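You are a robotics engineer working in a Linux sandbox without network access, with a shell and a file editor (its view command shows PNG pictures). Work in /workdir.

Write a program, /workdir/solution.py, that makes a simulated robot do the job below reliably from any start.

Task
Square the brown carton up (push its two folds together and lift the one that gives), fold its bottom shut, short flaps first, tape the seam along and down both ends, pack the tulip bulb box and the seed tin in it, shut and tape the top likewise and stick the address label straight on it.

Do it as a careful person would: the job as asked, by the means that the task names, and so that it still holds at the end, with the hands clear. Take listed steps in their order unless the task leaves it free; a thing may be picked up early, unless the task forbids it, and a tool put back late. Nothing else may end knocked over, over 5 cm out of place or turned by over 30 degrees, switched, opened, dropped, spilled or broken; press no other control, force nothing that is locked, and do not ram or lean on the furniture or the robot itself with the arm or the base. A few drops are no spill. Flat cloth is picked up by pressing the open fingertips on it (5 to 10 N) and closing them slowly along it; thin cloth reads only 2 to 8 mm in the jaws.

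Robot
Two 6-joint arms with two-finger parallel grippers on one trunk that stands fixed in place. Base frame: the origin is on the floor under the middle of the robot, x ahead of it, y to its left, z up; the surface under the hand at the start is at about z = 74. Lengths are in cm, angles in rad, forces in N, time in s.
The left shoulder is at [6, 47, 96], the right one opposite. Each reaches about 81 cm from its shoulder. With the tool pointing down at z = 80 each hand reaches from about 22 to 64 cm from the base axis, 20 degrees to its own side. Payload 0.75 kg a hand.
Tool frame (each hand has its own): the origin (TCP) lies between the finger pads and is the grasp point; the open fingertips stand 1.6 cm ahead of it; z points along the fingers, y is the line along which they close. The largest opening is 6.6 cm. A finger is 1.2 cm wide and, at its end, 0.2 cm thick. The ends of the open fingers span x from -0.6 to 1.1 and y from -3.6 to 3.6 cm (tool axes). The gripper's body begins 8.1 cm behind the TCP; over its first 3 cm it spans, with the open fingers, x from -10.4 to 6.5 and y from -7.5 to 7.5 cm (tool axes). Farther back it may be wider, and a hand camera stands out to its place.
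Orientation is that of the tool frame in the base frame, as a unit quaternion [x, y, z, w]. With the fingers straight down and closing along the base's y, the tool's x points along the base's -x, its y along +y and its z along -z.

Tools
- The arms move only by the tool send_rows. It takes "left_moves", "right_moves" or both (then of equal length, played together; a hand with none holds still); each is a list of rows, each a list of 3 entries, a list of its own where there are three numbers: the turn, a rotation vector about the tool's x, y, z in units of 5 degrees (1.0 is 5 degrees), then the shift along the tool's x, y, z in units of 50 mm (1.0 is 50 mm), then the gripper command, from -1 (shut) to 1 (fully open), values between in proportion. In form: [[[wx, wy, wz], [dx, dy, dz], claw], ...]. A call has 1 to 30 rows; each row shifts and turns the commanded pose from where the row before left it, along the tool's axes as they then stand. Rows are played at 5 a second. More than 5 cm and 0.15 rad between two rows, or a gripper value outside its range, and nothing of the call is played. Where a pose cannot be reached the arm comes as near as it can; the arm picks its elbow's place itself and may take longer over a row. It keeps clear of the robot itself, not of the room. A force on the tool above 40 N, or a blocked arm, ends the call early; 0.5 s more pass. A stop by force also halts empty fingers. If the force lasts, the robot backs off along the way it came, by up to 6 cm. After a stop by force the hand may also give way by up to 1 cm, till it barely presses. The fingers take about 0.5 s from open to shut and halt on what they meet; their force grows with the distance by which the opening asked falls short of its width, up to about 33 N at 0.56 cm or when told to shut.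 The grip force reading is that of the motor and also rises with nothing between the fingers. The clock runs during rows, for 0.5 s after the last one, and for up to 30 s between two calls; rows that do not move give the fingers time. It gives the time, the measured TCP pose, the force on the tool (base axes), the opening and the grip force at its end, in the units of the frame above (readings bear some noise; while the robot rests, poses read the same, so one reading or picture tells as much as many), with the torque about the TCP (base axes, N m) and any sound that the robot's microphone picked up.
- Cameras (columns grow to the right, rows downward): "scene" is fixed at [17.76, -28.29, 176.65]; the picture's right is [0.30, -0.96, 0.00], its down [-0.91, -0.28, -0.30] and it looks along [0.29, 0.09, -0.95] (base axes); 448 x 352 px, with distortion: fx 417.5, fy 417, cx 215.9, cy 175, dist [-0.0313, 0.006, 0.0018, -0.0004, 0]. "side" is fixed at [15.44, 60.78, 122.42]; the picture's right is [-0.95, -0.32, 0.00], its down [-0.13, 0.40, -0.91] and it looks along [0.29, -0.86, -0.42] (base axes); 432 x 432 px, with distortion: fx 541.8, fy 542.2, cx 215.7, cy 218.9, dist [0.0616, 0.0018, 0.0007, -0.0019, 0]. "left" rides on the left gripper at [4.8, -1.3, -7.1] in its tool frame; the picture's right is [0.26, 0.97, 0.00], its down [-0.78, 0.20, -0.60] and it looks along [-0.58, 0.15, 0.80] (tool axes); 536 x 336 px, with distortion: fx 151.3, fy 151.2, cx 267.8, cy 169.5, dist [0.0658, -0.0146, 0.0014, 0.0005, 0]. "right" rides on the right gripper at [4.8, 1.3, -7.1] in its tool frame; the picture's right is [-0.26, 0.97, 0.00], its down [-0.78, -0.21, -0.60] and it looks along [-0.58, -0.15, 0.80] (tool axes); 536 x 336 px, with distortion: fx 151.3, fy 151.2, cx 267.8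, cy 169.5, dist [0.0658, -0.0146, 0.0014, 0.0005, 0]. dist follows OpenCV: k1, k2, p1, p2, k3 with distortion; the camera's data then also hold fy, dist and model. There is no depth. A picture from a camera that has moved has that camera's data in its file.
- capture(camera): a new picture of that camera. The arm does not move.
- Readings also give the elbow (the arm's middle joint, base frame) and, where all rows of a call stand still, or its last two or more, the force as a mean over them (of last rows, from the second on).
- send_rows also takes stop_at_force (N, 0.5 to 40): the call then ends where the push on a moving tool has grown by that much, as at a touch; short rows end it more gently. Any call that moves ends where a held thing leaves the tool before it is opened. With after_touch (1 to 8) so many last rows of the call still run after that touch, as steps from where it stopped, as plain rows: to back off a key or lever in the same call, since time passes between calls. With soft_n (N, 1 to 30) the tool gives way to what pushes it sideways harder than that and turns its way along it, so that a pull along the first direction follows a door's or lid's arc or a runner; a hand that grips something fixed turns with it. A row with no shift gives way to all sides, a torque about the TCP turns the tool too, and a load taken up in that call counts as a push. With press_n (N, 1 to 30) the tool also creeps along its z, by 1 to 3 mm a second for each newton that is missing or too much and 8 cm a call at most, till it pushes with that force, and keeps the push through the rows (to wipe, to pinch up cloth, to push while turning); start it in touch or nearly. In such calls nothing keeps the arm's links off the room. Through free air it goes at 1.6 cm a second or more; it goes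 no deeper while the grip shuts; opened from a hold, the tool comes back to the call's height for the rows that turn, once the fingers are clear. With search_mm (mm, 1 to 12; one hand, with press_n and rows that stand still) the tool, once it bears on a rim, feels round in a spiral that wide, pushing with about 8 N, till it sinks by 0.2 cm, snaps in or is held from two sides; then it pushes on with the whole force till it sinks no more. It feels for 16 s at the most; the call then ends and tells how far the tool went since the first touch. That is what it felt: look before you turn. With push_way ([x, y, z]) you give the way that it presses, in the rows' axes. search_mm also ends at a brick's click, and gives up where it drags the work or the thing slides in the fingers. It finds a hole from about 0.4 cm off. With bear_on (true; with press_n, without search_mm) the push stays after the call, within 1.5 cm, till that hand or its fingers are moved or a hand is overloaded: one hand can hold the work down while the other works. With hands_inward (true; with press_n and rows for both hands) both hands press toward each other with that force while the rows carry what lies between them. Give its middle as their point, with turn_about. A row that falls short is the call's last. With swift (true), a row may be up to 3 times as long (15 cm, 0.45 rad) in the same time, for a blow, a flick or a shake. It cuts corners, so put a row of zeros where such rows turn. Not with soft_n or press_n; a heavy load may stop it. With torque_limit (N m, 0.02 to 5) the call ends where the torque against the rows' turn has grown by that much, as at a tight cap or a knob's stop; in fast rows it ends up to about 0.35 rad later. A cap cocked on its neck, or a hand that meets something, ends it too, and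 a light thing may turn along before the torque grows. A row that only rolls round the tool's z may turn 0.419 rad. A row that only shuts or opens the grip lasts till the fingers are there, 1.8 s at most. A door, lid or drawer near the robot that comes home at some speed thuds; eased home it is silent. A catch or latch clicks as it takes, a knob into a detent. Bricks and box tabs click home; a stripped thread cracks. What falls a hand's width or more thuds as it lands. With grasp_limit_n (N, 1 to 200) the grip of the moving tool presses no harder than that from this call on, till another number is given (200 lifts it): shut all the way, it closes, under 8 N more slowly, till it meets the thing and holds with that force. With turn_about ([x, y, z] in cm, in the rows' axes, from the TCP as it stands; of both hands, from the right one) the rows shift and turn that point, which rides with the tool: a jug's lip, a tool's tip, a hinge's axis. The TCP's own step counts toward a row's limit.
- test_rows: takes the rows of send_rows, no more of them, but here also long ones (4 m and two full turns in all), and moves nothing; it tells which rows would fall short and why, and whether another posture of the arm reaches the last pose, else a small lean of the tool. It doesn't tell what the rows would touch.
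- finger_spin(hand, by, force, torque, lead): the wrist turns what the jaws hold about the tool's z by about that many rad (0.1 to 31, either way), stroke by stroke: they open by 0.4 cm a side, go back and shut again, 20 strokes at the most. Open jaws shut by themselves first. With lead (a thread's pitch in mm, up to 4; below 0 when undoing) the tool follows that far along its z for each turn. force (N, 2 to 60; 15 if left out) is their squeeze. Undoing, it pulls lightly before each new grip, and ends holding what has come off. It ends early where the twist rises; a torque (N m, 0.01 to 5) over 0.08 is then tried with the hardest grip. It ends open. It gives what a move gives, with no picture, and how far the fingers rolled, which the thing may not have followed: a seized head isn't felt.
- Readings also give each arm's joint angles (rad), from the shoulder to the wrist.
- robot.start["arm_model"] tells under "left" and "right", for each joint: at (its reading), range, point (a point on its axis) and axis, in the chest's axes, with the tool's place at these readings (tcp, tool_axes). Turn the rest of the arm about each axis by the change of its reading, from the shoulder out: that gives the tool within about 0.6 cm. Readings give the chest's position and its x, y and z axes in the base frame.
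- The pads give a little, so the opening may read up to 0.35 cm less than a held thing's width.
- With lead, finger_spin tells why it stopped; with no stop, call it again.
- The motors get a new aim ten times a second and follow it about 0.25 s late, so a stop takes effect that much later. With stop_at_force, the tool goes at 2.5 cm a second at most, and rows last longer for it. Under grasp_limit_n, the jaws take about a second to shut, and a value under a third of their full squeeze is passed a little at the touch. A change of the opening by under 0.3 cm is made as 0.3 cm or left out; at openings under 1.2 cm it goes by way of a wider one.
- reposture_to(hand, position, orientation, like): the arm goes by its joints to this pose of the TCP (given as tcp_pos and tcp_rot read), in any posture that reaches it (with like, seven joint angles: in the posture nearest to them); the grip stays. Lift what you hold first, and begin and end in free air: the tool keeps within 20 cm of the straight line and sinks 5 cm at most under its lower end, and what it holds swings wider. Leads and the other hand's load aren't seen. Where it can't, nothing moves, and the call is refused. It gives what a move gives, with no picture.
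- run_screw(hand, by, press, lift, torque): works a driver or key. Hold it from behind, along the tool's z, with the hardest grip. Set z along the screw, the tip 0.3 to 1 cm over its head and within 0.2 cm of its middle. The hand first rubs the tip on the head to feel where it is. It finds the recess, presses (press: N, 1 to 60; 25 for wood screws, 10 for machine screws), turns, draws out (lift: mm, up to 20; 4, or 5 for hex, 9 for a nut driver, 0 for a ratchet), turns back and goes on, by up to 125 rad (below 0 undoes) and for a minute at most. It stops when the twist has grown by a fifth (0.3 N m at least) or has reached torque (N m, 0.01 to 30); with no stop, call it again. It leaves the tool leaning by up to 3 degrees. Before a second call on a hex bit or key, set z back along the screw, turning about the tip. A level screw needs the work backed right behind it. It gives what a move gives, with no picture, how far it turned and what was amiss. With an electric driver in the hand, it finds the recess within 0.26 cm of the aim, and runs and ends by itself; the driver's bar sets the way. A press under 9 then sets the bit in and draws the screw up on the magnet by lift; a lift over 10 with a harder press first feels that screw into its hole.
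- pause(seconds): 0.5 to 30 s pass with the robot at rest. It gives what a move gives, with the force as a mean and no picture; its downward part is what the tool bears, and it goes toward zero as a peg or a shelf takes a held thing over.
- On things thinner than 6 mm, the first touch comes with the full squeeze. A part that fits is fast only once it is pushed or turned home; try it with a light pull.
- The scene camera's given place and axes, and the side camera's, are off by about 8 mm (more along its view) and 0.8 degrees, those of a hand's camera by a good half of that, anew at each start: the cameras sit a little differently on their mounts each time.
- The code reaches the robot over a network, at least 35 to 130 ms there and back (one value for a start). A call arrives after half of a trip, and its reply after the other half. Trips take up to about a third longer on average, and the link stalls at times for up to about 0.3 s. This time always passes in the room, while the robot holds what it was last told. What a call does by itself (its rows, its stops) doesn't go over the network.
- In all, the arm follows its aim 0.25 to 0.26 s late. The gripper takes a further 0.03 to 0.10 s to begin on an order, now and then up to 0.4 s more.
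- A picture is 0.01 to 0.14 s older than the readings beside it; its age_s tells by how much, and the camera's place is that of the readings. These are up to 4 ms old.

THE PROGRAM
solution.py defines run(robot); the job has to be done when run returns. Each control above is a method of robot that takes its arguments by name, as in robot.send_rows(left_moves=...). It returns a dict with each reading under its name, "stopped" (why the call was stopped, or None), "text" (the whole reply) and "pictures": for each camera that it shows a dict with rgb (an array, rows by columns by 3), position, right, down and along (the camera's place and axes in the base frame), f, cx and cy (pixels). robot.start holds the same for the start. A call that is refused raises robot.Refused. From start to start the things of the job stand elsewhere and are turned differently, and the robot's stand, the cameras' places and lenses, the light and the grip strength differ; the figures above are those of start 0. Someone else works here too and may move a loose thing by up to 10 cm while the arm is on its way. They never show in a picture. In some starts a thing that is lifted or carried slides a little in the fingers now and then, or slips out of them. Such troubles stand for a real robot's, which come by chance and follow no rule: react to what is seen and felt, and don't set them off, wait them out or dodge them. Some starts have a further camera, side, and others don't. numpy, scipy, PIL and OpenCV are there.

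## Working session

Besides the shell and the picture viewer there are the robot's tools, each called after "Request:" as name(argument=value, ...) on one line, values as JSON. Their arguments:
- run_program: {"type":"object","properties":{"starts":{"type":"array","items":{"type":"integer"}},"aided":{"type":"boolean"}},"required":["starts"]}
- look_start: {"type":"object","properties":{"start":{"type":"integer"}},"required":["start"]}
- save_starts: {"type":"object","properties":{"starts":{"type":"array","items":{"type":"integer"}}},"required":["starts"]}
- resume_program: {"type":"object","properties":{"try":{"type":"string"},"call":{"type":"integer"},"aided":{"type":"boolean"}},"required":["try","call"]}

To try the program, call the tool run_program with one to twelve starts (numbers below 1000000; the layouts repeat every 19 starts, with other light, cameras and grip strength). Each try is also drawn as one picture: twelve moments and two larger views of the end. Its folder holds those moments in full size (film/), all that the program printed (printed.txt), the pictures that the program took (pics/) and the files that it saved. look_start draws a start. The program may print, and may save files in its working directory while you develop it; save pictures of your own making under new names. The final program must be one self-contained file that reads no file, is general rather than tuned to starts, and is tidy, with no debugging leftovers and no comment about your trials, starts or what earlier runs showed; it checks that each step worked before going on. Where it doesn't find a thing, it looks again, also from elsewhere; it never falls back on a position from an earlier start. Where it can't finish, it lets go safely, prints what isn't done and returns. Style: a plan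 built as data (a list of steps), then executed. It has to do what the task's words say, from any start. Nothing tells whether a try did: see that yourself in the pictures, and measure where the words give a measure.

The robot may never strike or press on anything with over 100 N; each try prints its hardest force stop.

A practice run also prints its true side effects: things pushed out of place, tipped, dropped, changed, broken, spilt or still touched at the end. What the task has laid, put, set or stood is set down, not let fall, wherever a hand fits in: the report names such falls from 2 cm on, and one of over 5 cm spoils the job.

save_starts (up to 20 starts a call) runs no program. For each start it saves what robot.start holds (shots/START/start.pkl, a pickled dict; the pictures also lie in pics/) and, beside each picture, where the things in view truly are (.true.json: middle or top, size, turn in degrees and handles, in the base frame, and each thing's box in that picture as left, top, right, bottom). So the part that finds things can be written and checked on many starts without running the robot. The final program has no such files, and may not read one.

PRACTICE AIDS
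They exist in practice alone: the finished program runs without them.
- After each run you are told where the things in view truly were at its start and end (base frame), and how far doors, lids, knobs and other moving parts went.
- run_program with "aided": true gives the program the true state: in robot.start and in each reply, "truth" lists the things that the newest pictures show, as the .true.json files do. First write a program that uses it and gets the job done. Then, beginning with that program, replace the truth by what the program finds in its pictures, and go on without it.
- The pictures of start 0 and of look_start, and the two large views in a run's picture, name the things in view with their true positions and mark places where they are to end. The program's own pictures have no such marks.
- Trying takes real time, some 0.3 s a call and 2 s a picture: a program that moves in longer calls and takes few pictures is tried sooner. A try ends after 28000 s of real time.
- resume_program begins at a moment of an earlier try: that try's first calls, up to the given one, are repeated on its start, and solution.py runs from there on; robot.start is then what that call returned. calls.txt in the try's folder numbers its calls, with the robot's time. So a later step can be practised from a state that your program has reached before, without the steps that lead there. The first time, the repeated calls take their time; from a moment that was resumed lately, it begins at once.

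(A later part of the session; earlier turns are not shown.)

```bash
cd /workdir && cat dev.py mock2.py mk.py e.py core.py lay3.py; python3 lay3.py
```

```text
# ---------------- development harness (not part of the final program)
import warnings; warnings.simplefilter("ignore")
import os,pickle,base64,zlib,time,traceback
np.set_printoptions(suppress=True,precision=2,linewidth=200)
MOCK=bool(os.environ.get('MOCK'))
class Proxy:
    def __init__(s,robot,n=0): s.r=robot; s.n=n; s.start=robot.start; s.Refused=robot.Refused; s.truth={}; s.all={}; s.t=0; s.log=[]; s.note(robot.start)
    def note(s,r):
        if isinstance(r.get('truth'),list) and r['truth']: s.truth={t['name']:t for t in r['truth']}; s.all.update(s.truth)
        if 'left_tcp_pos' in r: s.last=r; s.t=r.get('t',0)
    def __getattr__(s,k):
        if k.startswith('__') or k=='r': raise AttributeError(k)
        def f(**kw):
            s.n+=1; r=getattr(s.r,k)(**kw); s.note(r)
            ex=[l[:260] for l in r.get('text','').split('\n') if l.strip() and not l.startswith(('t:','left_','right_','left joints','right joints','chest ','truth','picture'))] if k!='capture' else []
            if ex: print('  [',s.n,ex,']') if 'heard' not in ex[0] or len(ex)>1 else print(ex[0][7:].upper(),end=' ')
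            return r
        return f
    def __getstate__(s): return {'n':s.n,'all':s.all,'last':{k:v for k,v in s.last.items() if k!='pictures'}}
def ck(job,name):
    if MOCK: return
    pickle.dump(job,open(f'ck_{name}.pkl','wb')) if False else open(f'ck_{name}.bin','wb').write(zlib.compress(dumps(job)))
    print(f'== {name} call {job.rig.robot.n} t {job.rig.robot.t}')
class _P(pickle.Pickler):
    def persistent_id(s,o):
        if isinstance(o,type) and globals().get(o.__name__) is o and o.__module__==__name__: return o.__name__
class _U(pickle.Unpickler):
    def persistent_load(s,n): return globals()[n]
def dumps(o):
    import io; f=io.BytesIO(); _P(f).dump(o); return f.getvalue()
def restore(robot):
    import io; job=_U(io.BytesIO(zlib.decompress(base64.b64decode(SAVED)))).load(); old=job.rig.robot.__dict__
    if MOCK: robot.load(old['last'],old['all'],{h:a.sent for h,a in job.rig.arms.items()})
    job.rig.robot=Proxy(robot,old['n']); job.rig.robot.all={**old['all'],**job.rig.robot.all}; job.rig.robot.last=old['last']; job.rig.heard=''; [a.__dict__.pop('load',0) for a in job.rig.arms.values()]; return job
def show(job,*hands,tag=''):
    for h in hands:
        a=job.rig.arms[h]; p,t=a.pose,a.target
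        print(f' {tag}{h[0]} tip',tip_of(t).round(1),'err',(tip_of(p)-tip_of(t)).round(2),deg(rotvec(p.R@t.R.T)).round(1),'F',a.force.round(0),'w',a.width)
def tbox(T):
    T={k[13:]:v for k,v in T.items() if k.startswith('brown carton')}
    ax=lambda **S:unit(sum(s*vec(*T[n.replace('_',' ')]['axis']) for n,s in S.items() if n.replace('_',' ') in T))
    a=ax(left_wall=-1,right_wall=-1,back_wall=-1)
    e=ax(front_bottom_flap=-1,back_bottom_flap=1,front_top_flap=1,back_top_flap=-1)
    u=ax(left_bottom_flap=1,right_bottom_flap=-1,left_top_flap=-1,right_top_flap=1)
    c=np.mean([vec(*T[n]['centre'])+d for n,d in (('left wall',10.68*e),('right wall',-10.68*e),('back wall',-7.68*u),('',7.68*u)) if n in T],0)
    e=unit(e-a*(a@e)); return c,np.column_stack([e,a,np.cross(e,a)]),deg(np.arccos(e@u))
def state(job,*cams,tag=''):
    r=job.rig.robot; T={}
    for c in cams or ('scene','side'): r.truth={}; r.capture(camera=c); T.update(r.truth)
    r.truth=T
    s=' '.join(f"{n[13:].replace(' wall','W').replace(' bottom flap','B').replace(' top flap','T')}={t['now']:.0f}" for n,t in sorted(T.items()) if "now" in t and (abs(t["now"])>2.5 or "wall" in n) and n[13:] not in ("back wall","right wall"))
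    try: c,R,th=tbox(T); s+=f" c={c.round(1)} yaw={azimuth(R[:,0]):.0f} ez={R[2,0]:.2f} a={R[:,1].round(2)}"
    except Exception: pass
    print('   ',tag,s); return T
def boot(robot):
    job=Job(); job.rig=rig=Rig(Proxy(robot)); job.eyes=eyes=Eyes(rig); rig.swing(**PARK); rig.robot.capture(camera='scene')
    V=eyes.survey('left')+eyes.survey('right')
    if not MOCK: eyes.calibrate(V)
    rig.robot.capture(camera='scene'); ck(job,'cal'); return job
def gun_true(job,cam='right'):
    r=job.rig.robot; r.capture(camera=cam); g=r.all['red tape gun']; P=job.rig.right.pose; v=P.R[:,1]; h=vec(*g['handles'][0])
    if MOCK: return Pose(vec(0,0,1.3),turn(Y,-90+20))
    d=vec(*g['centre'])-h; u=unit(d-v*(v@d)); G=np.column_stack([u,v,np.cross(u,v)]); rel=Pose(P.R.T@(h-P.p),P.R.T@G)
    print('  gun in hand',rel.p.round(2),'beta',deg(np.arctan2(-rel.R[2,2],rel.R[2,0])).round(1),'dv',(v@d).round(2),'tilt',g['tilt']); return rel
def gun_at(roller,t,phi):
    u=-np.cos(rad(phi))*Z+np.sin(rad(phi))*t; v=-np.sin(rad(phi))*Z-np.cos(rad(phi))*t
    return Pose(roller-23.45*u+3.27*v,np.column_stack([u,v,np.cross(u,v)]))
def holding(g,rel): R=g.R@rel.R.T; return Pose(g.p-R@rel.p,R)
def safe(f):
    def run(robot):
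        try: f(robot)
        except Exception as e:
            if MOCK: raise
            print('FAIL',repr(e)[:200],[l.lineno for l in traceback.extract_tb(e.__traceback__)][1:3],traceback.extract_tb(e.__traceback__)[1].line[:70])
    return run
def cage(H,e,th,R,pitch=65,sink=0):
    n=np.sin(rad(pitch))*e-np.cos(rad(pitch))*Z
    F=H+(15.35*np.cos(rad(th))+0.15)*e; F[2]=TABLE+0.35+15.35*np.sin(rad(th))-sink
    su=6.6*(np.sin(rad(pitch))+np.cos(rad(pitch))/np.tan(rad(max(th,pitch))))
    return tip(F-su*e+3.3*n,R)

def carton(job,*cams):
    state(job,*(cams or ('scene',))); T=job.rig.robot.all
    th=rad(T['brown carton left wall']['now']); w=T['brown carton']; yaw=w['yaw']; c=vec(*w['centre']); u=heading(yaw+90); u*=np.sign(u@(vec(*T['brown carton inside']['top'])-c))
    c=c+7.68*(np.cos(th)*heading(yaw)+np.sin(th)*u); print('   box',c.round(1),yaw,deg(th).round()); return (vec(38,-14,86.55),-65) if MOCK else (c,yaw)

def gun_pose(job,cam='right'):
    """True pose of the gun (handle middle), from the truth and the tool's closing axis."""
    r=job.rig.robot; r.capture(camera=cam); g=r.all['red tape gun']; P=job.rig.right.pose; h=vec(*g['handles'][0]); d=vec(*g['centre'])-h
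    if MOCK: b=rad(-46); uu=vec(-np.sin(b),0,np.cos(b)); return Pose(vec(0,0.3,0),np.column_stack([uu,Y,np.cross(uu,Y)]))
    w=unit(np.cross(d,P.R[:,1])); u=turn(w,-deg(np.arctan2(1.8,9.35)))@unit(d); G=np.column_stack([u,np.cross(w,u),w]); return Pose(P.R.T@(h-P.p),P.R.T@G)
def gshow(job,rel,top,e,tag=''):
    arm=job.rig.right; A=np.column_stack([e,np.cross(Z,e),Z]); now=gun_pose(job)
    f=lambda P,rel:A.T@(P.p+P.R@(rel.p+rel.R@ROLLER)-top)-1.25*Z
    G=A.T@arm.pose.R@now.R
    print(f'  {tag} roller aim',f(arm.target,rel).round(1),'joints',f(arm.pose,rel).round(1),'true',f(arm.pose,now).round(1),'lean',deg(np.arctan2(G[0,0],-G[2,0])).round(),'w',G[:,2].round(2),'F',(A.T@arm.force).round(),'wd',arm.width); return now

def trace(job,k=0):
    arm=job.rig.right; box=job.box
    if k==1: state(job,'scene','side'); return
    if k==4:
        r=job.rig.robot; r.capture(camera='side'); l=r.all['address label']; print('   label',box.local(vec(*l['centre'])).round(1),round(wrap(l['yaw']+90-box.yaw)),l['tilt'],l['foot_top_z']); return
    if k==3:
        r=job.rig.robot; r.capture(camera='left'); show(job,'left'); print('   ',[(n[:4],box.local(vec(*r.all[n]['centre'])).round(1).tolist(),round(wrap(r.all[n]['yaw']-box.yaw)),r.all[n]['tilt']) for n in ('tulip bulb box','seed tin')]); return
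    if k==2: job.rig.robot.capture(camera='right'); job.rig.robot.capture(camera='side'); g=job.rig.robot.all['red tape gun']; print('  gun',g['handles'][0],g['yaw'],g['tilt'],g['foot_top_z']); show(job,'right'); return
    f=lambda P:box.local(P.p+P.R@arm.lever).round(1)
    h=gun_pose(job); P=arm.pose; G=box.R.T@P.R@h.R; print('  ',f(arm.target),f(P),box.local(P.p+P.R@(h.p+h.R@ROLLER)).round(1),deg(np.arctan2(G[0,0],-G[2,0])).round(),(box.R.T@arm.force).round(),arm.width)
Job.trace=trace
def true_held(job):
    h=gun_pose(job); print('  held',h.p.round(2),deg(np.arctan2(h.R[0,0],h.R[2,0])).round(1)); return h
Job.find_gun_in_hand=true_held
def true_box(job,z=None):
    if MOCK: return job.box
    T=job.rig.robot.all; state(job,'scene'); w=T['brown carton']; th=T['brown carton left wall']['now']; yaw=wrap(w['yaw']+90,180)-90; c=vec(*w['centre']); u=heading(yaw+90); u*=np.sign(u@(vec(*T['brown carton inside']['top'])-c))
    c=c+7.68*(cos(th)*heading(w['yaw'])+sin(th)*u); return Place(c+HIGH*Z,yaw)
def true_gun(job):
    g=job.rig.robot.all['red tape gun']; return Place(g['handles'][0],g['yaw'])
Job.checkpoint=ck

def true_item(job,item):
    r=job.rig.robot; r.capture(camera='scene'); t=r.all[item.name]; return Place((*t['centre'][:2],TABLE),t['yaw'])
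Job.find_item=true_item

def true_label(job):
    l=job.rig.robot.all['address label']; return Place(l['centre'],l['yaw']+90)
Job.find_label=true_label
import sys,pickle,json,numpy as np,runpy,os,io,contextlib,traceback
os.environ['MOCK']='1'
ns=runpy.run_path('solution.py'); globals().update({k:ns[k] for k in 'Pose rot rad deg inverse room JOINT_SIGN HANDS Rotation forward vec norm'.split()})
from scipy.spatial import cKDTree
def blk(x,y,z): return np.stack(np.meshgrid(*[np.linspace(a,b,int((b-a)/1.2)+2) for a,b in (x,y,z)]),-1).reshape(-1,3)
BODY=np.vstack([blk((-2,2),(-7.5,7.5),(-11.1,-8.1)),blk((-10.4,-2),(-2.5,2.5),(-13,-8.1)),blk((2,6.5),(-2,2),(-10,-7.1)),blk((-2,3),(-3,3),(-22,-11))])
def cloud(h,q,w):
    P,J=ns['chain'](h,q); f=np.array([[x*(0.6+0.22*d),y*(w/2+k*(0.2+0.2*d)),1.6-d] for d in range(10) for x in (-1,0,1) for y in (-1,1) for k in (0,1)])
    arm=[p+d for p in np.linspace(J[2][0],J[4][0],12) for d in 2.5*np.vstack([np.eye(3),-np.eye(3)])]
    return np.vstack([np.vstack([BODY,f])@P.R.T+P.p,arm])
class M:
    class Refused(Exception): pass
    def __init__(s,a):
        s.start=pickle.load(open(f'shots/{a}/start.pkl','rb')); s.start['truth']=json.load(open(f'shots/{a}/pics/000_scene.true.json'))['things']
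        s.load(s.start,{t['name']:t for t in s.start['truth']}); s.n=0; s.near={}; s.m=9; s.rows=0
    def load(s,last,truth,sent=None):
        s.l=dict(last); s.l.pop('pictures',0); s.l.pop('truth',0); s.l.update(stopped=None,text=''); s.truth=list(truth.values()); s.start['truth']=s.truth
        s.q={h:np.delete(s.l[h+'_joint angles'],2)*JOINT_SIGN[h] for h in HANDS}; s.p=sent or {h:forward(h,s.q[h]) for h in HANDS}
    def send_rows(s,**k):
        for i in range(max(len(k.get(h+'_moves',[])) for h in HANDS)):
          for h in HANDS:
            for w,d,g in k.get(h+'_moves',[])[i:i+1]:
                assert norm(d)<=1.0001 and norm(w)*rad(5)<=0.1501 and abs(g)<=1,(w,d,g)
                p,R=s.p[h]; s.p[h]=Pose(p+R@np.array(d)*5,R@rot(np.array(w)*rad(5))); s.q[h]=inverse(h,s.p[h],s.q[h]); s.m=min(s.m,room(s.q[h])); s.rows+=1
                s.l[h+'_gripper_width']=3.3*(g+1)
            s.l[h+'_joint angles']=list(np.insert(s.q[h]*JOINT_SIGN[h],2,0))
          if norm(s.p['left'].p-s.p['right'].p)<32:
            A,B=[cloud(h,s.q[h],s.l[h+'_gripper_width']) for h in HANDS]; D,I=cKDTree(A).query(B); d=D.min(); j=D.argmin()
            if d<1.3 and os.environ.get('V'): print(d.round(1),(s.p['left'].R.T@(A[I[j]]-s.p['left'].p)).round(1),(s.p['right'].R.T@(B[j]-s.p['right'].p)).round(1),'NEAR')
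            if d<2.5:
                ln=[f.lineno for f in traceback.extract_stack() if f.filename=='solution.py' and f.lineno>N0][-1:]; s.near[str(ln and ln[0]-N0)]=round(min(d,s.near.get(str(ln and ln[0]-N0),9)),1)
        for h in HANDS: s.l[h+'_joint angles']=list(np.insert(s.q[h]*JOINT_SIGN[h],2,0))
        s.n+=1; return dict(s.l)
    def reposture_to(s,hand,position,orientation,like):
        s.p[hand]=Pose(np.array(position),Rotation.from_quat(orientation).as_matrix()); s.q[hand]=np.delete(like,2)*JOINT_SIGN[hand]; return s.send_rows()
    def capture(s,camera): return {'pictures':s.start['pictures'],'truth':s.truth}
    def pause(s,seconds): return dict(s.l)
N0=len(open('solution.py').read().split('\n'))-len(open(os.environ.get('EXP','e.py')).read().split('\n'))
m=M(sys.argv[1]); o=io.StringIO()
try:
    with contextlib.redirect_stdout(o): ns['run'](m)
    print('mock ok, calls',m.n,'rows',m.rows,'min room',round(m.m,3),'hands near (e.py line: cm)',{k:float(v) for k,v in m.near.items()})
except Exception as e:
    print(o.getvalue()[-300:]); print(''.join(traceback.format_exception(e)[2:])[-700:])
if os.environ.get('V'): print(o.getvalue())
# mk.py EXP [RUN CKNAME] : build solution.py from src/*.py + dev.py + EXP; dry-run it
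import sys,glob,base64,subprocess,os
s=''.join(open(f).read() for f in sorted(glob.glob('src/[0-8]*.py')))+open('dev.py').read(); a=sys.argv[2:]
if len(a)==2:
    d=glob.glob(f'runs/{int(a[0]):03d}_*' if a[0].isdigit() else f'runs/{a[0]}')[0]
    s+=f"SAVED={base64.b64encode(open(f'{d}/ck_{a[1]}.bin','rb').read())!r}\n"
    print(os.path.basename(d),[l for l in open(d+'/printed.txt') if l.startswith(f'== {a[1]} ')][-1:])
open('solution.py','w').write(s+open(sys.argv[1]).read())
os.environ['EXP']=sys.argv[1]; subprocess.run(['python3','mock2.py',a[0] if len(a)==1 else '0'])
@safe
def run(robot):
    job=restore(robot); rig=job.rig; r=rig.robot
    job.gun=true_gun(job); take_gun(job); note_gun_in_hand(job); lay_tape(job); return_gun(job); rig.swing(**PARK); job.box=true_box(job); r.capture(camera='side'); ck(job,'shut')
import glob as _g
exec(''.join(open(f).read() for f in sorted(_g.glob('/workdir/src/[0-8]*.py')))+open('/workdir/dev.py').read())
from core import *
import pickle,json
def layout(n):
    s=pickle.load(open(f'shots/{n}/start.pkl','rb')); T={}
    import glob
    for f in sorted(glob.glob(f'shots/{n}/pics/*.true.json')): T.update({t['name']:t for t in json.load(open(f))['things']})
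    if 'brown carton left wall' in T:
        t=T['brown carton left wall']; yaw=azimuth(vec(*t['axis']))+90; L=vec(*t['centre'][:2],TABLE)-7.68*heading(yaw)
    else:
        t=T['brown carton back wall']; yaw=azimuth(vec(*t['axis']))+90; L=vec(*t['centre'][:2],TABLE)-26*heading(yaw)
    return s,T,Place(L,wrap(yaw))
if __name__=='__main__':
  for n in range(19):
    s,T,L=layout(n); P=Picture(s['pictures']['scene']); pts=floor_grid(); g=largest(morph(is_green(P.sample(P.log,pts)),cv2.MORPH_CLOSE,3))
    gp=pts[g]; edge=np.percentile(gp[(gp[:,1]>-60)&(gp[:,1]<20),0],0.5); left=np.percentile(gp[gp[:,0]<55,1],99.7)
    f=T['address label']; F=Place(f['centre'],f['yaw']+90).moved(2.6); cs=F.world(np.array([[i*x,j*6,0] for i,x in ((1,5.9),(-1,5.9)) for j in (1,-1)]))
    c=lambda k:(np.round(T[k]['centre'][:2]).astype(int).tolist(),round(wrap(T[k]['yaw'],180))) if k in T else None
    d=L.p-SHOULDER['left']
    print(n,'edge',round(edge),'left',round(left),'L',L.p[:2].round().astype(int),round(L.yaw),'r',round(norm(d[:2])),'az',round(azimuth(d)),'feed',F.p[:2].round().astype(int),round(F.yaw),'loc',L.local(F.p)[:2].round().astype(int),'tul',c('tulip bulb box'),'tin',c('seed tin')[0],'gun',c('red tape gun'))
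0 edge 28 left 32 L [ 44 -12] -95 r 70 az -57 feed [63 -1] 0 loc [-12  18] tul ([40, 0], 1) tin [44, 11] gun ([50, -61], -7)
1 edge 27 left 31 L [ 45 -11] -90 r 70 az -56 feed [62  2] 0 loc [-13  17] tul ([40, -3], -2) tin [47, 8] gun ([49, -60], 10)
2 edge 19 left 36 L [ 37 -10] -80 r 64 az -62 feed [50  0] -7 loc [-8 15] tul ([35, 0], -8) tin [40, 14] gun None
3 edge 21 left 38 L [51 -5] -101 r 69 az -49 feed [55  4] -9 loc [-10   2] tul ([36, 4], 53) tin [32, 22] gun None
4 edge 28 left 40 L [38  1] -96 r 56 az -55 feed [58 17] 2 loc [-18  18] tul ([34, 11], -30) tin [30, 23] gun None
5 edge 22 left 37 L [ 38 -10] -83 r 65 az -61 feed [61  5] 25 loc [-12  25] tul ([38, 1], -22) tin [35, 13] gun ([42, -56], 11)
6 edge 18 left 38 L [ 35 -10] -82 r 64 az -63 feed [49 13] 24 loc [-21  17] tul ([29, 4], -4) tin [24, 15] gun ([38, -55], -5)
7 edge 18 left 39 L [35  0] -88 r 55 az -58 feed [51 10] -22 loc [-10  16] tul ([29, 10], 1) tin [27, 18] gun None
8 edge 17 left 35 L [ 37 -10] -81 r 65 az -61 feed [51  6] 5 loc [-14  16] tul ([27, 4], -33) tin [32, 17] gun None
9 edge 24 left 38 L [37 -3] -85 r 58 az -58 feed [54 12] -10 loc [-13  19] tul ([35, 7], 53) tin [36, 22] gun None
10 edge 22 left 44 L [28 -4] -74 r 55 az -66 feed [52 15] 7 loc [-11  28] tul ([30, 10], 23) tin [35, 22] gun None
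11 edge 20 left 26 L [ 35 -16] -90 r 70 az -65 feed [52 -4] 0 loc [-13  17] tul ([39, -7], 83) tin [28, -10] gun ([39, -65], 10)
12 edge 18 left 37 L [48  5] -100 r 59 az -45 feed [48 15] 23 loc [-10  -1] tul ([27, 7], -68) tin [25, 21] gun None
13 edge 23 left 31 L [ 30 -11] -90 r 63 az -68 feed [47  2] 0 loc [-13  17] tul ([24, 0], 73) tin [36, 10] gun None
14 edge 28 left 26 L [ 32 -18] -61 r 70 az -68 feed [55 -4] -30 loc [-1 27] tul ([37, -6], -6) tin [35, 8] gun None
15 edge 22 left 42 L [45 -1] -109 r 62 az -51 feed [62  8] -11 loc [-14  13] tul ([44, 12], -88) tin [30, 20] gun None
16 edge 36 left 35 L [45 -6] -90 r 66 az -54 feed [62  6] 0 loc [-13  17] tul ([46, 0], -90) tin [51, 18] gun ([49, -55], 10)
17 edge 20 left 40 L [26 -2] -66 r 53 az -68 feed [38 21] 36 loc [-16  21] tul ([31, 6], 15) tin [22, 15] gun None
18 edge 23 left 41 L [46 -3] -91 r 64 az -52 feed [59  7] 20 loc [-11  13] tul ([32, 11], 59) tin [40, 24] gun ([47, -48], 10)
```

View /workdir/start0/pics/000_scene.png

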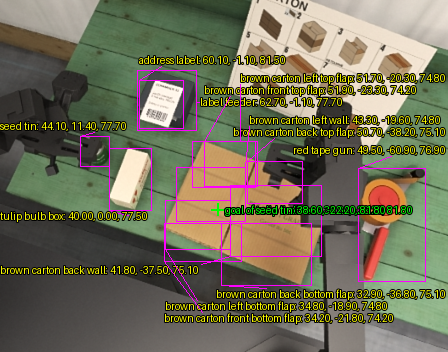

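```bash
cd /workdir && cat lay2.py t7.py sv.py fv.py tools_m.py; cat e_square.py e_stand.py | head -70
```

```text
exec(open('core.py').read())
import pickle,json
from PIL import Image,ImageDraw
tiles=[]
for n in range(19):
    s=pickle.load(open(f'shots/{n}/start.pkl','rb')); P=Picture(s['pictures']['scene']); T={t['name']:t for t in json.load(open(f'shots/{n}/pics/000_scene.true.json'))['things']}
    k=2.4; x,y=np.meshgrid(np.arange(78,12,-1/k),np.arange(45,-75,-1/k),indexing='ij'); im=Image.fromarray(P.sample(P.rgb,np.stack([x,y,x*0+74],-1))); d=ImageDraw.Draw(im)
    px=lambda p:((45-p[1])*k,(78-p[0])*k)
    def rect(c,yaw,sx,sy,col): e=heading(yaw)[:2]; a=heading(yaw+90)[:2]; d.polygon([px(vec(*c[:2])+i*sx/2*e+j*sy/2*a) for i,j in ((1,1),(1,-1),(-1,-1),(-1,1))],outline=col)
    for nm,col in (('tulip bulb box','red'),('seed tin','cyan'),('label feeder','blue')):
        if nm in T: t=T[nm]; rect(t['centre'],t['yaw'],*t['size'][:2],col)
    rect((36,-4),-60,21.7,15.7,'yellow'); d.text((2,2),str(n),fill='red'); tiles.append(im)
w,h=tiles[0].size; M=Image.new('RGB',(w*4,h*5))
for i,t in enumerate(tiles): M.paste(t,(w*(i%4),h*(i//4)))
M.save('v/a.png'); print(M.size)
from lay3 import *
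from PIL import Image,ImageDraw
import time
def draw(P,items,k=2):
    im=Image.fromarray(P.rgb).resize((P.rgb.shape[1]*k,P.rgb.shape[0]*k),Image.BICUBIC); d=ImageDraw.Draw(im)
    for parts in items:
        for _,c in parts:
            w,_=rim(P,c)
            for u in P.pixel(w@c): d.point(tuple((u+0.5)*k),fill=(0,255,255))
    return im
put=lambda pl,sh:[(s,pl.world(c)) for s,c in sh]
if __name__=='__main__':
  for n in range(19):
    s,T,L=layout(n); P=Picture(s['pictures']['scene']); t0=time.time(); out=[]
    def rep(k,pl,m,tp,ty,per): out.append(f"{k} {m:.2f} {(pl.p-tp)[:2].round(1)} {wrap(pl.yaw-ty,per):.0f}")
    pl,x,m=locate([P],tube_shape,search(P,tube_shape(2),TABLE,range(-140,-39,5)),(2,),(3,3,10,0.5)); rep('flat',pl,m,L.p,L.yaw,360)
    sh=label_shape()+[('grey',cuboid((6.2,8.5),(-6,6),0)),('grey',cuboid((-3,8),(4.3,6),0)),('grey',cuboid((-3,8),(-6,-4.3),0))]
    lb,x,m=locate([P],label_shape,search(P,sh,LABEL_LEVEL,range(-180,180,10))); t=T['address label']; rep('lab',lb,m,vec(*t['centre']),t['yaw']+90,360); av=[Block(lb,(-7,9),(-7,7),(-9,1))]
    for it in (TULIPS,TIN):
        pl,x,m=locate([P],lambda:item_shape(it),search(P,item_shape(it),TABLE,range(0,180,10) if it.oblong else [0],av)); t=T[it.name]; rep(it.name[:3],pl,m,vec(*t['centre']),t['yaw'] if it.oblong else pl.yaw,180); av.append(Block(pl,(-8,8),(-4,4),(0,7)))
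    pl,x,m=locate([P],gun_shape,search(P,gun_shape()[:2],GUN_LEVEL,range(-180,180,10)))
    if 'red tape gun' in T: t=T['red tape gun']; rep('gun',pl,m,vec(*t['handles'][0]),t['yaw'],360)
    else: out.append(f'gun {m:.2f} yaw {pl.yaw:.0f}')
    print(n,' | '.join(out))
  print(time.time()-t0)
# sv.py RUN cols scale [filter regex] [first:last] -> v/a.png
import sys,glob,re
from tools_m import *
r=glob.glob(f'runs/{int(sys.argv[1]):03d}_*')[0]
F=[f for f in sorted(glob.glob(r+'/pics/*.png')) if '/000_' not in f and re.search(sys.argv[4] if len(sys.argv)>4 else '',f.split('/')[-1])]
if len(sys.argv)>5: F=eval('F['+sys.argv[5]+']')
print(len(F)); montage(F,'v/a.png',int(sys.argv[2]),float(sys.argv[3]))
# fv.py RUN slice [x0 y0 x1 y1] [scale] : film frames -> v/a.png
import sys,glob
from PIL import Image,ImageDraw
r=glob.glob(f'runs/{int(sys.argv[1]):03d}_*')[0]; F=eval('sorted(glob.glob(r+"/film/*.png"))['+sys.argv[2]+']')
b=tuple(map(int,sys.argv[3:7])) if len(sys.argv)>6 else (150,60,520,330); k=float(sys.argv[7]) if len(sys.argv)>7 else 1
w,h=int((b[2]-b[0])*k),int((b[3]-b[1])*k); n=min(4,len(F)); im=Image.new('RGB',(w*n,h*((len(F)+n-1)//n)))
for i,f in enumerate(F):
    t=Image.open(f).crop(b).resize((w,h),Image.LANCZOS); ImageDraw.Draw(t).text((2,2),f.split('/')[-1],fill='yellow'); im.paste(t,(w*(i%n),h*(i//n)))
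im.save('v/a.png')
import cv2,numpy as np,sys
def montage(files,out,cols=3,scale=1.0,labels=None):
    ims=[cv2.imread(f) if isinstance(f,str) else f for f in files]
    ims=[cv2.resize(i,None,fx=scale,fy=scale,interpolation=cv2.INTER_CUBIC if scale>1 else cv2.INTER_AREA) for i in ims]
    h=max(i.shape[0] for i in ims);w=max(i.shape[1] for i in ims)
    rows=(len(ims)+cols-1)//cols
    M=np.zeros((rows*h,cols*w,3),np.uint8)
    for k,i in enumerate(ims):
        r,c=divmod(k,cols);M[r*h:r*h+i.shape[0],c*w:c*w+i.shape[1]]=i
        t=labels[k] if labels else (files[k].split('/')[-1][:-4] if isinstance(files[k],str) else '')
        cv2.putText(M,str(t),(c*w+3,r*h+14),0,0.5,(0,255,255),1)
    cv2.imwrite(out,M)
if __name__=='__main__':
    montage(sys.argv[4:],sys.argv[1],int(sys.argv[2]),float(sys.argv[3]))
@safe
def run(robot):
    job=restore(robot); rig=job.rig; r=rig.robot; T=r.all
    P=rig.left.target; yaw=azimuth(P.R[:,2]); e=heading(yaw); L=tip_of(P)+0.3*e; L[2]=TABLE; H=L+21.38*e; RR=aim(yaw+180,65,90)
    l=lambda d,z,p=30:tip(L+d*e+z*Z,aim(yaw,p,0))
    rig.move(left=[shifted(P,-1.5*e+1*Z),shifted(P,-2*e+12*Z)],push={'left':0*e}); rig.left.grip=1
    rig.fly(left=[l(0,12),l(-2,1)]); rig.move(left=l(-1.5,3)); 
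    rig.move(left=l(-1,0.9),right=shifted(cage(H,e,24,RR),2.2*e),step=1.5,push={'left':-3*Z}); show(job,'left')
    rig.move(left=l(0,0.9),right=cage(H,e,26,RR),step=1.5); show(job,'left'); state(job,'scene')
    for th0,th1,P in ((30,55,2),(60,100,1.5)):
        A=np.arange(th0,th1+1,5)
        rig.move(left=[l(0-0.5*x/100,0.9) for x in A],right=[cage(H,e,x,RR,sink=0.8) for x in A],step=1,push={'left':0.8*P*e-3*Z,'right':-P*e}); show(job,*HANDS); state(job,'scene')
    s=8
    rig.move(left=l(-0.5+s,1.4),right=cage(H+s*e,e,100,RR,sink=0.8),step=1,push={'left':1.5*e}); H=H+s*e; show(job,*HANDS); state(job,'scene')
    rig.stay('right',rows=2,push={'right':-2*e-6*Z}); show(job,'right')
    rig.move(left=[l(2,2.5),l(-4,12),l(-8,20)],push={'left':0*e},step=2); state(job,'scene')
    for A in (np.arange(105,116,5),np.arange(120,136,5)):
        rig.move(right=[cage(H,e,x,RR,sink=0.8) for x in A],step=1,hold=2); show(job,'right'); state(job,'scene')
    rig.move(right=[cage(H,e,x,RR,sink=0.5) for x in np.arange(130,99,-5)],step=1,push={'right':0*e}); state(job,'scene')
    P=rig.right.target; rig.move(right=shifted(P,-8*P.R[:,2])); state(job,'scene'); rig.swing(**PARK); state(job); ck(job,'tube')
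@safe
def run(robot):
    job=restore(robot); rig=job.rig; r=rig.robot; T=r.all
    c=vec(36.4,-17.3,81.8); th=83; yaw=-94; e=heading(yaw); a=heading(yaw+90)
    hinge=c+7.68*np.cos(rad(th))*e+7.68*np.sin(rad(th))*Z-5.15*a
    def g(d,p,z=0): R=aim(yaw+90,p,-90); return tip(hinge+d*R[:,2]+z*Z,R)
    C=vec(38,-14,0); Y2=-65; a2=heading(Y2+90); f=lambda z,p=87:tip(C+7.68*a2+z*Z,aim(Y2+90,p,-90))
    rig.right.grip=1
    rig.fly(right=[g(-10,25,6),g(-9.5,20,-2),g(-1.2,13),g(-1.2,13,10),f(101),f(93)])
    rig.move(right=g(-9.5,20,-2)); rig.settle('right')
    rig.move(right=[g(-5,15,-0.5),g(-1.2,13)],step=1.5); show(job,'right')
    rig.jaws(rows=6,limit=15,right=-1); state(job,'scene')
    rig.move(right=[g(-1.2,13,8),g(0,40,12),f(101,70),f(96)],push={'right':0.9*Z}); rig.settle('right'); show(job,'right'); state(job)
    rig.move(right=f(92.7),step=0.7,hold=1,push={'right':0*Z}); show(job,'right')
    rig.jaws(right=0); rig.move(right=f(103)); rig.swing(**PARK); c,yaw=carton(job); ck(job,'stand')
    e=heading(yaw); a=heading(yaw+90); rig.left.grip=rig.right.grip=-1
    def sh(s,phi,rr,out=0,up=0):
        return tip(c+4.75*Z-2.5*a+s*(10.68+out-rr*np.sin(rad(phi))+0.4*np.cos(rad(phi)))*e+(rr*np.cos(rad(phi))+0.4*np.sin(rad(phi))+up)*Z,aim(yaw+90+90*s,68,90*s))
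    both=lambda *A,**k:dict(left=[sh(-1,*x) for x in A],right=[sh(1,*x) for x in A])
    rig.fly(**both((0,6,3,8),(0,6,2),(135,3.5))); rig.move(**both((0,6,2))); rig.settle(*HANDS)
    rig.move(step=1,**both(*[(p,np.interp(p,(0,90,135),(6,4.5,3.5))) for p in (0,15,30,45)])); show(job,*HANDS); state(job,'scene')
    rig.move(step=1,**both(*[(p,np.interp(p,(0,90,135),(6,4.5,3.5))) for p in (60,75,90)])); show(job,*HANDS); state(job,'scene')
    rig.move(step=1,hold=1,**both(*[(p,np.interp(p,(0,90,135),(6,4.5,3.5))) for p in (105,120,135,145)])); show(job,*HANDS); state(job,'scene')
    rig.move(**both((90,3.5,0,3),(90,3.5,2,12))); c,yaw=carton(job); ck(job,'short')
```

```bash
cd /workdir && python3 lay2.py
```

```text
(1152, 795)
```

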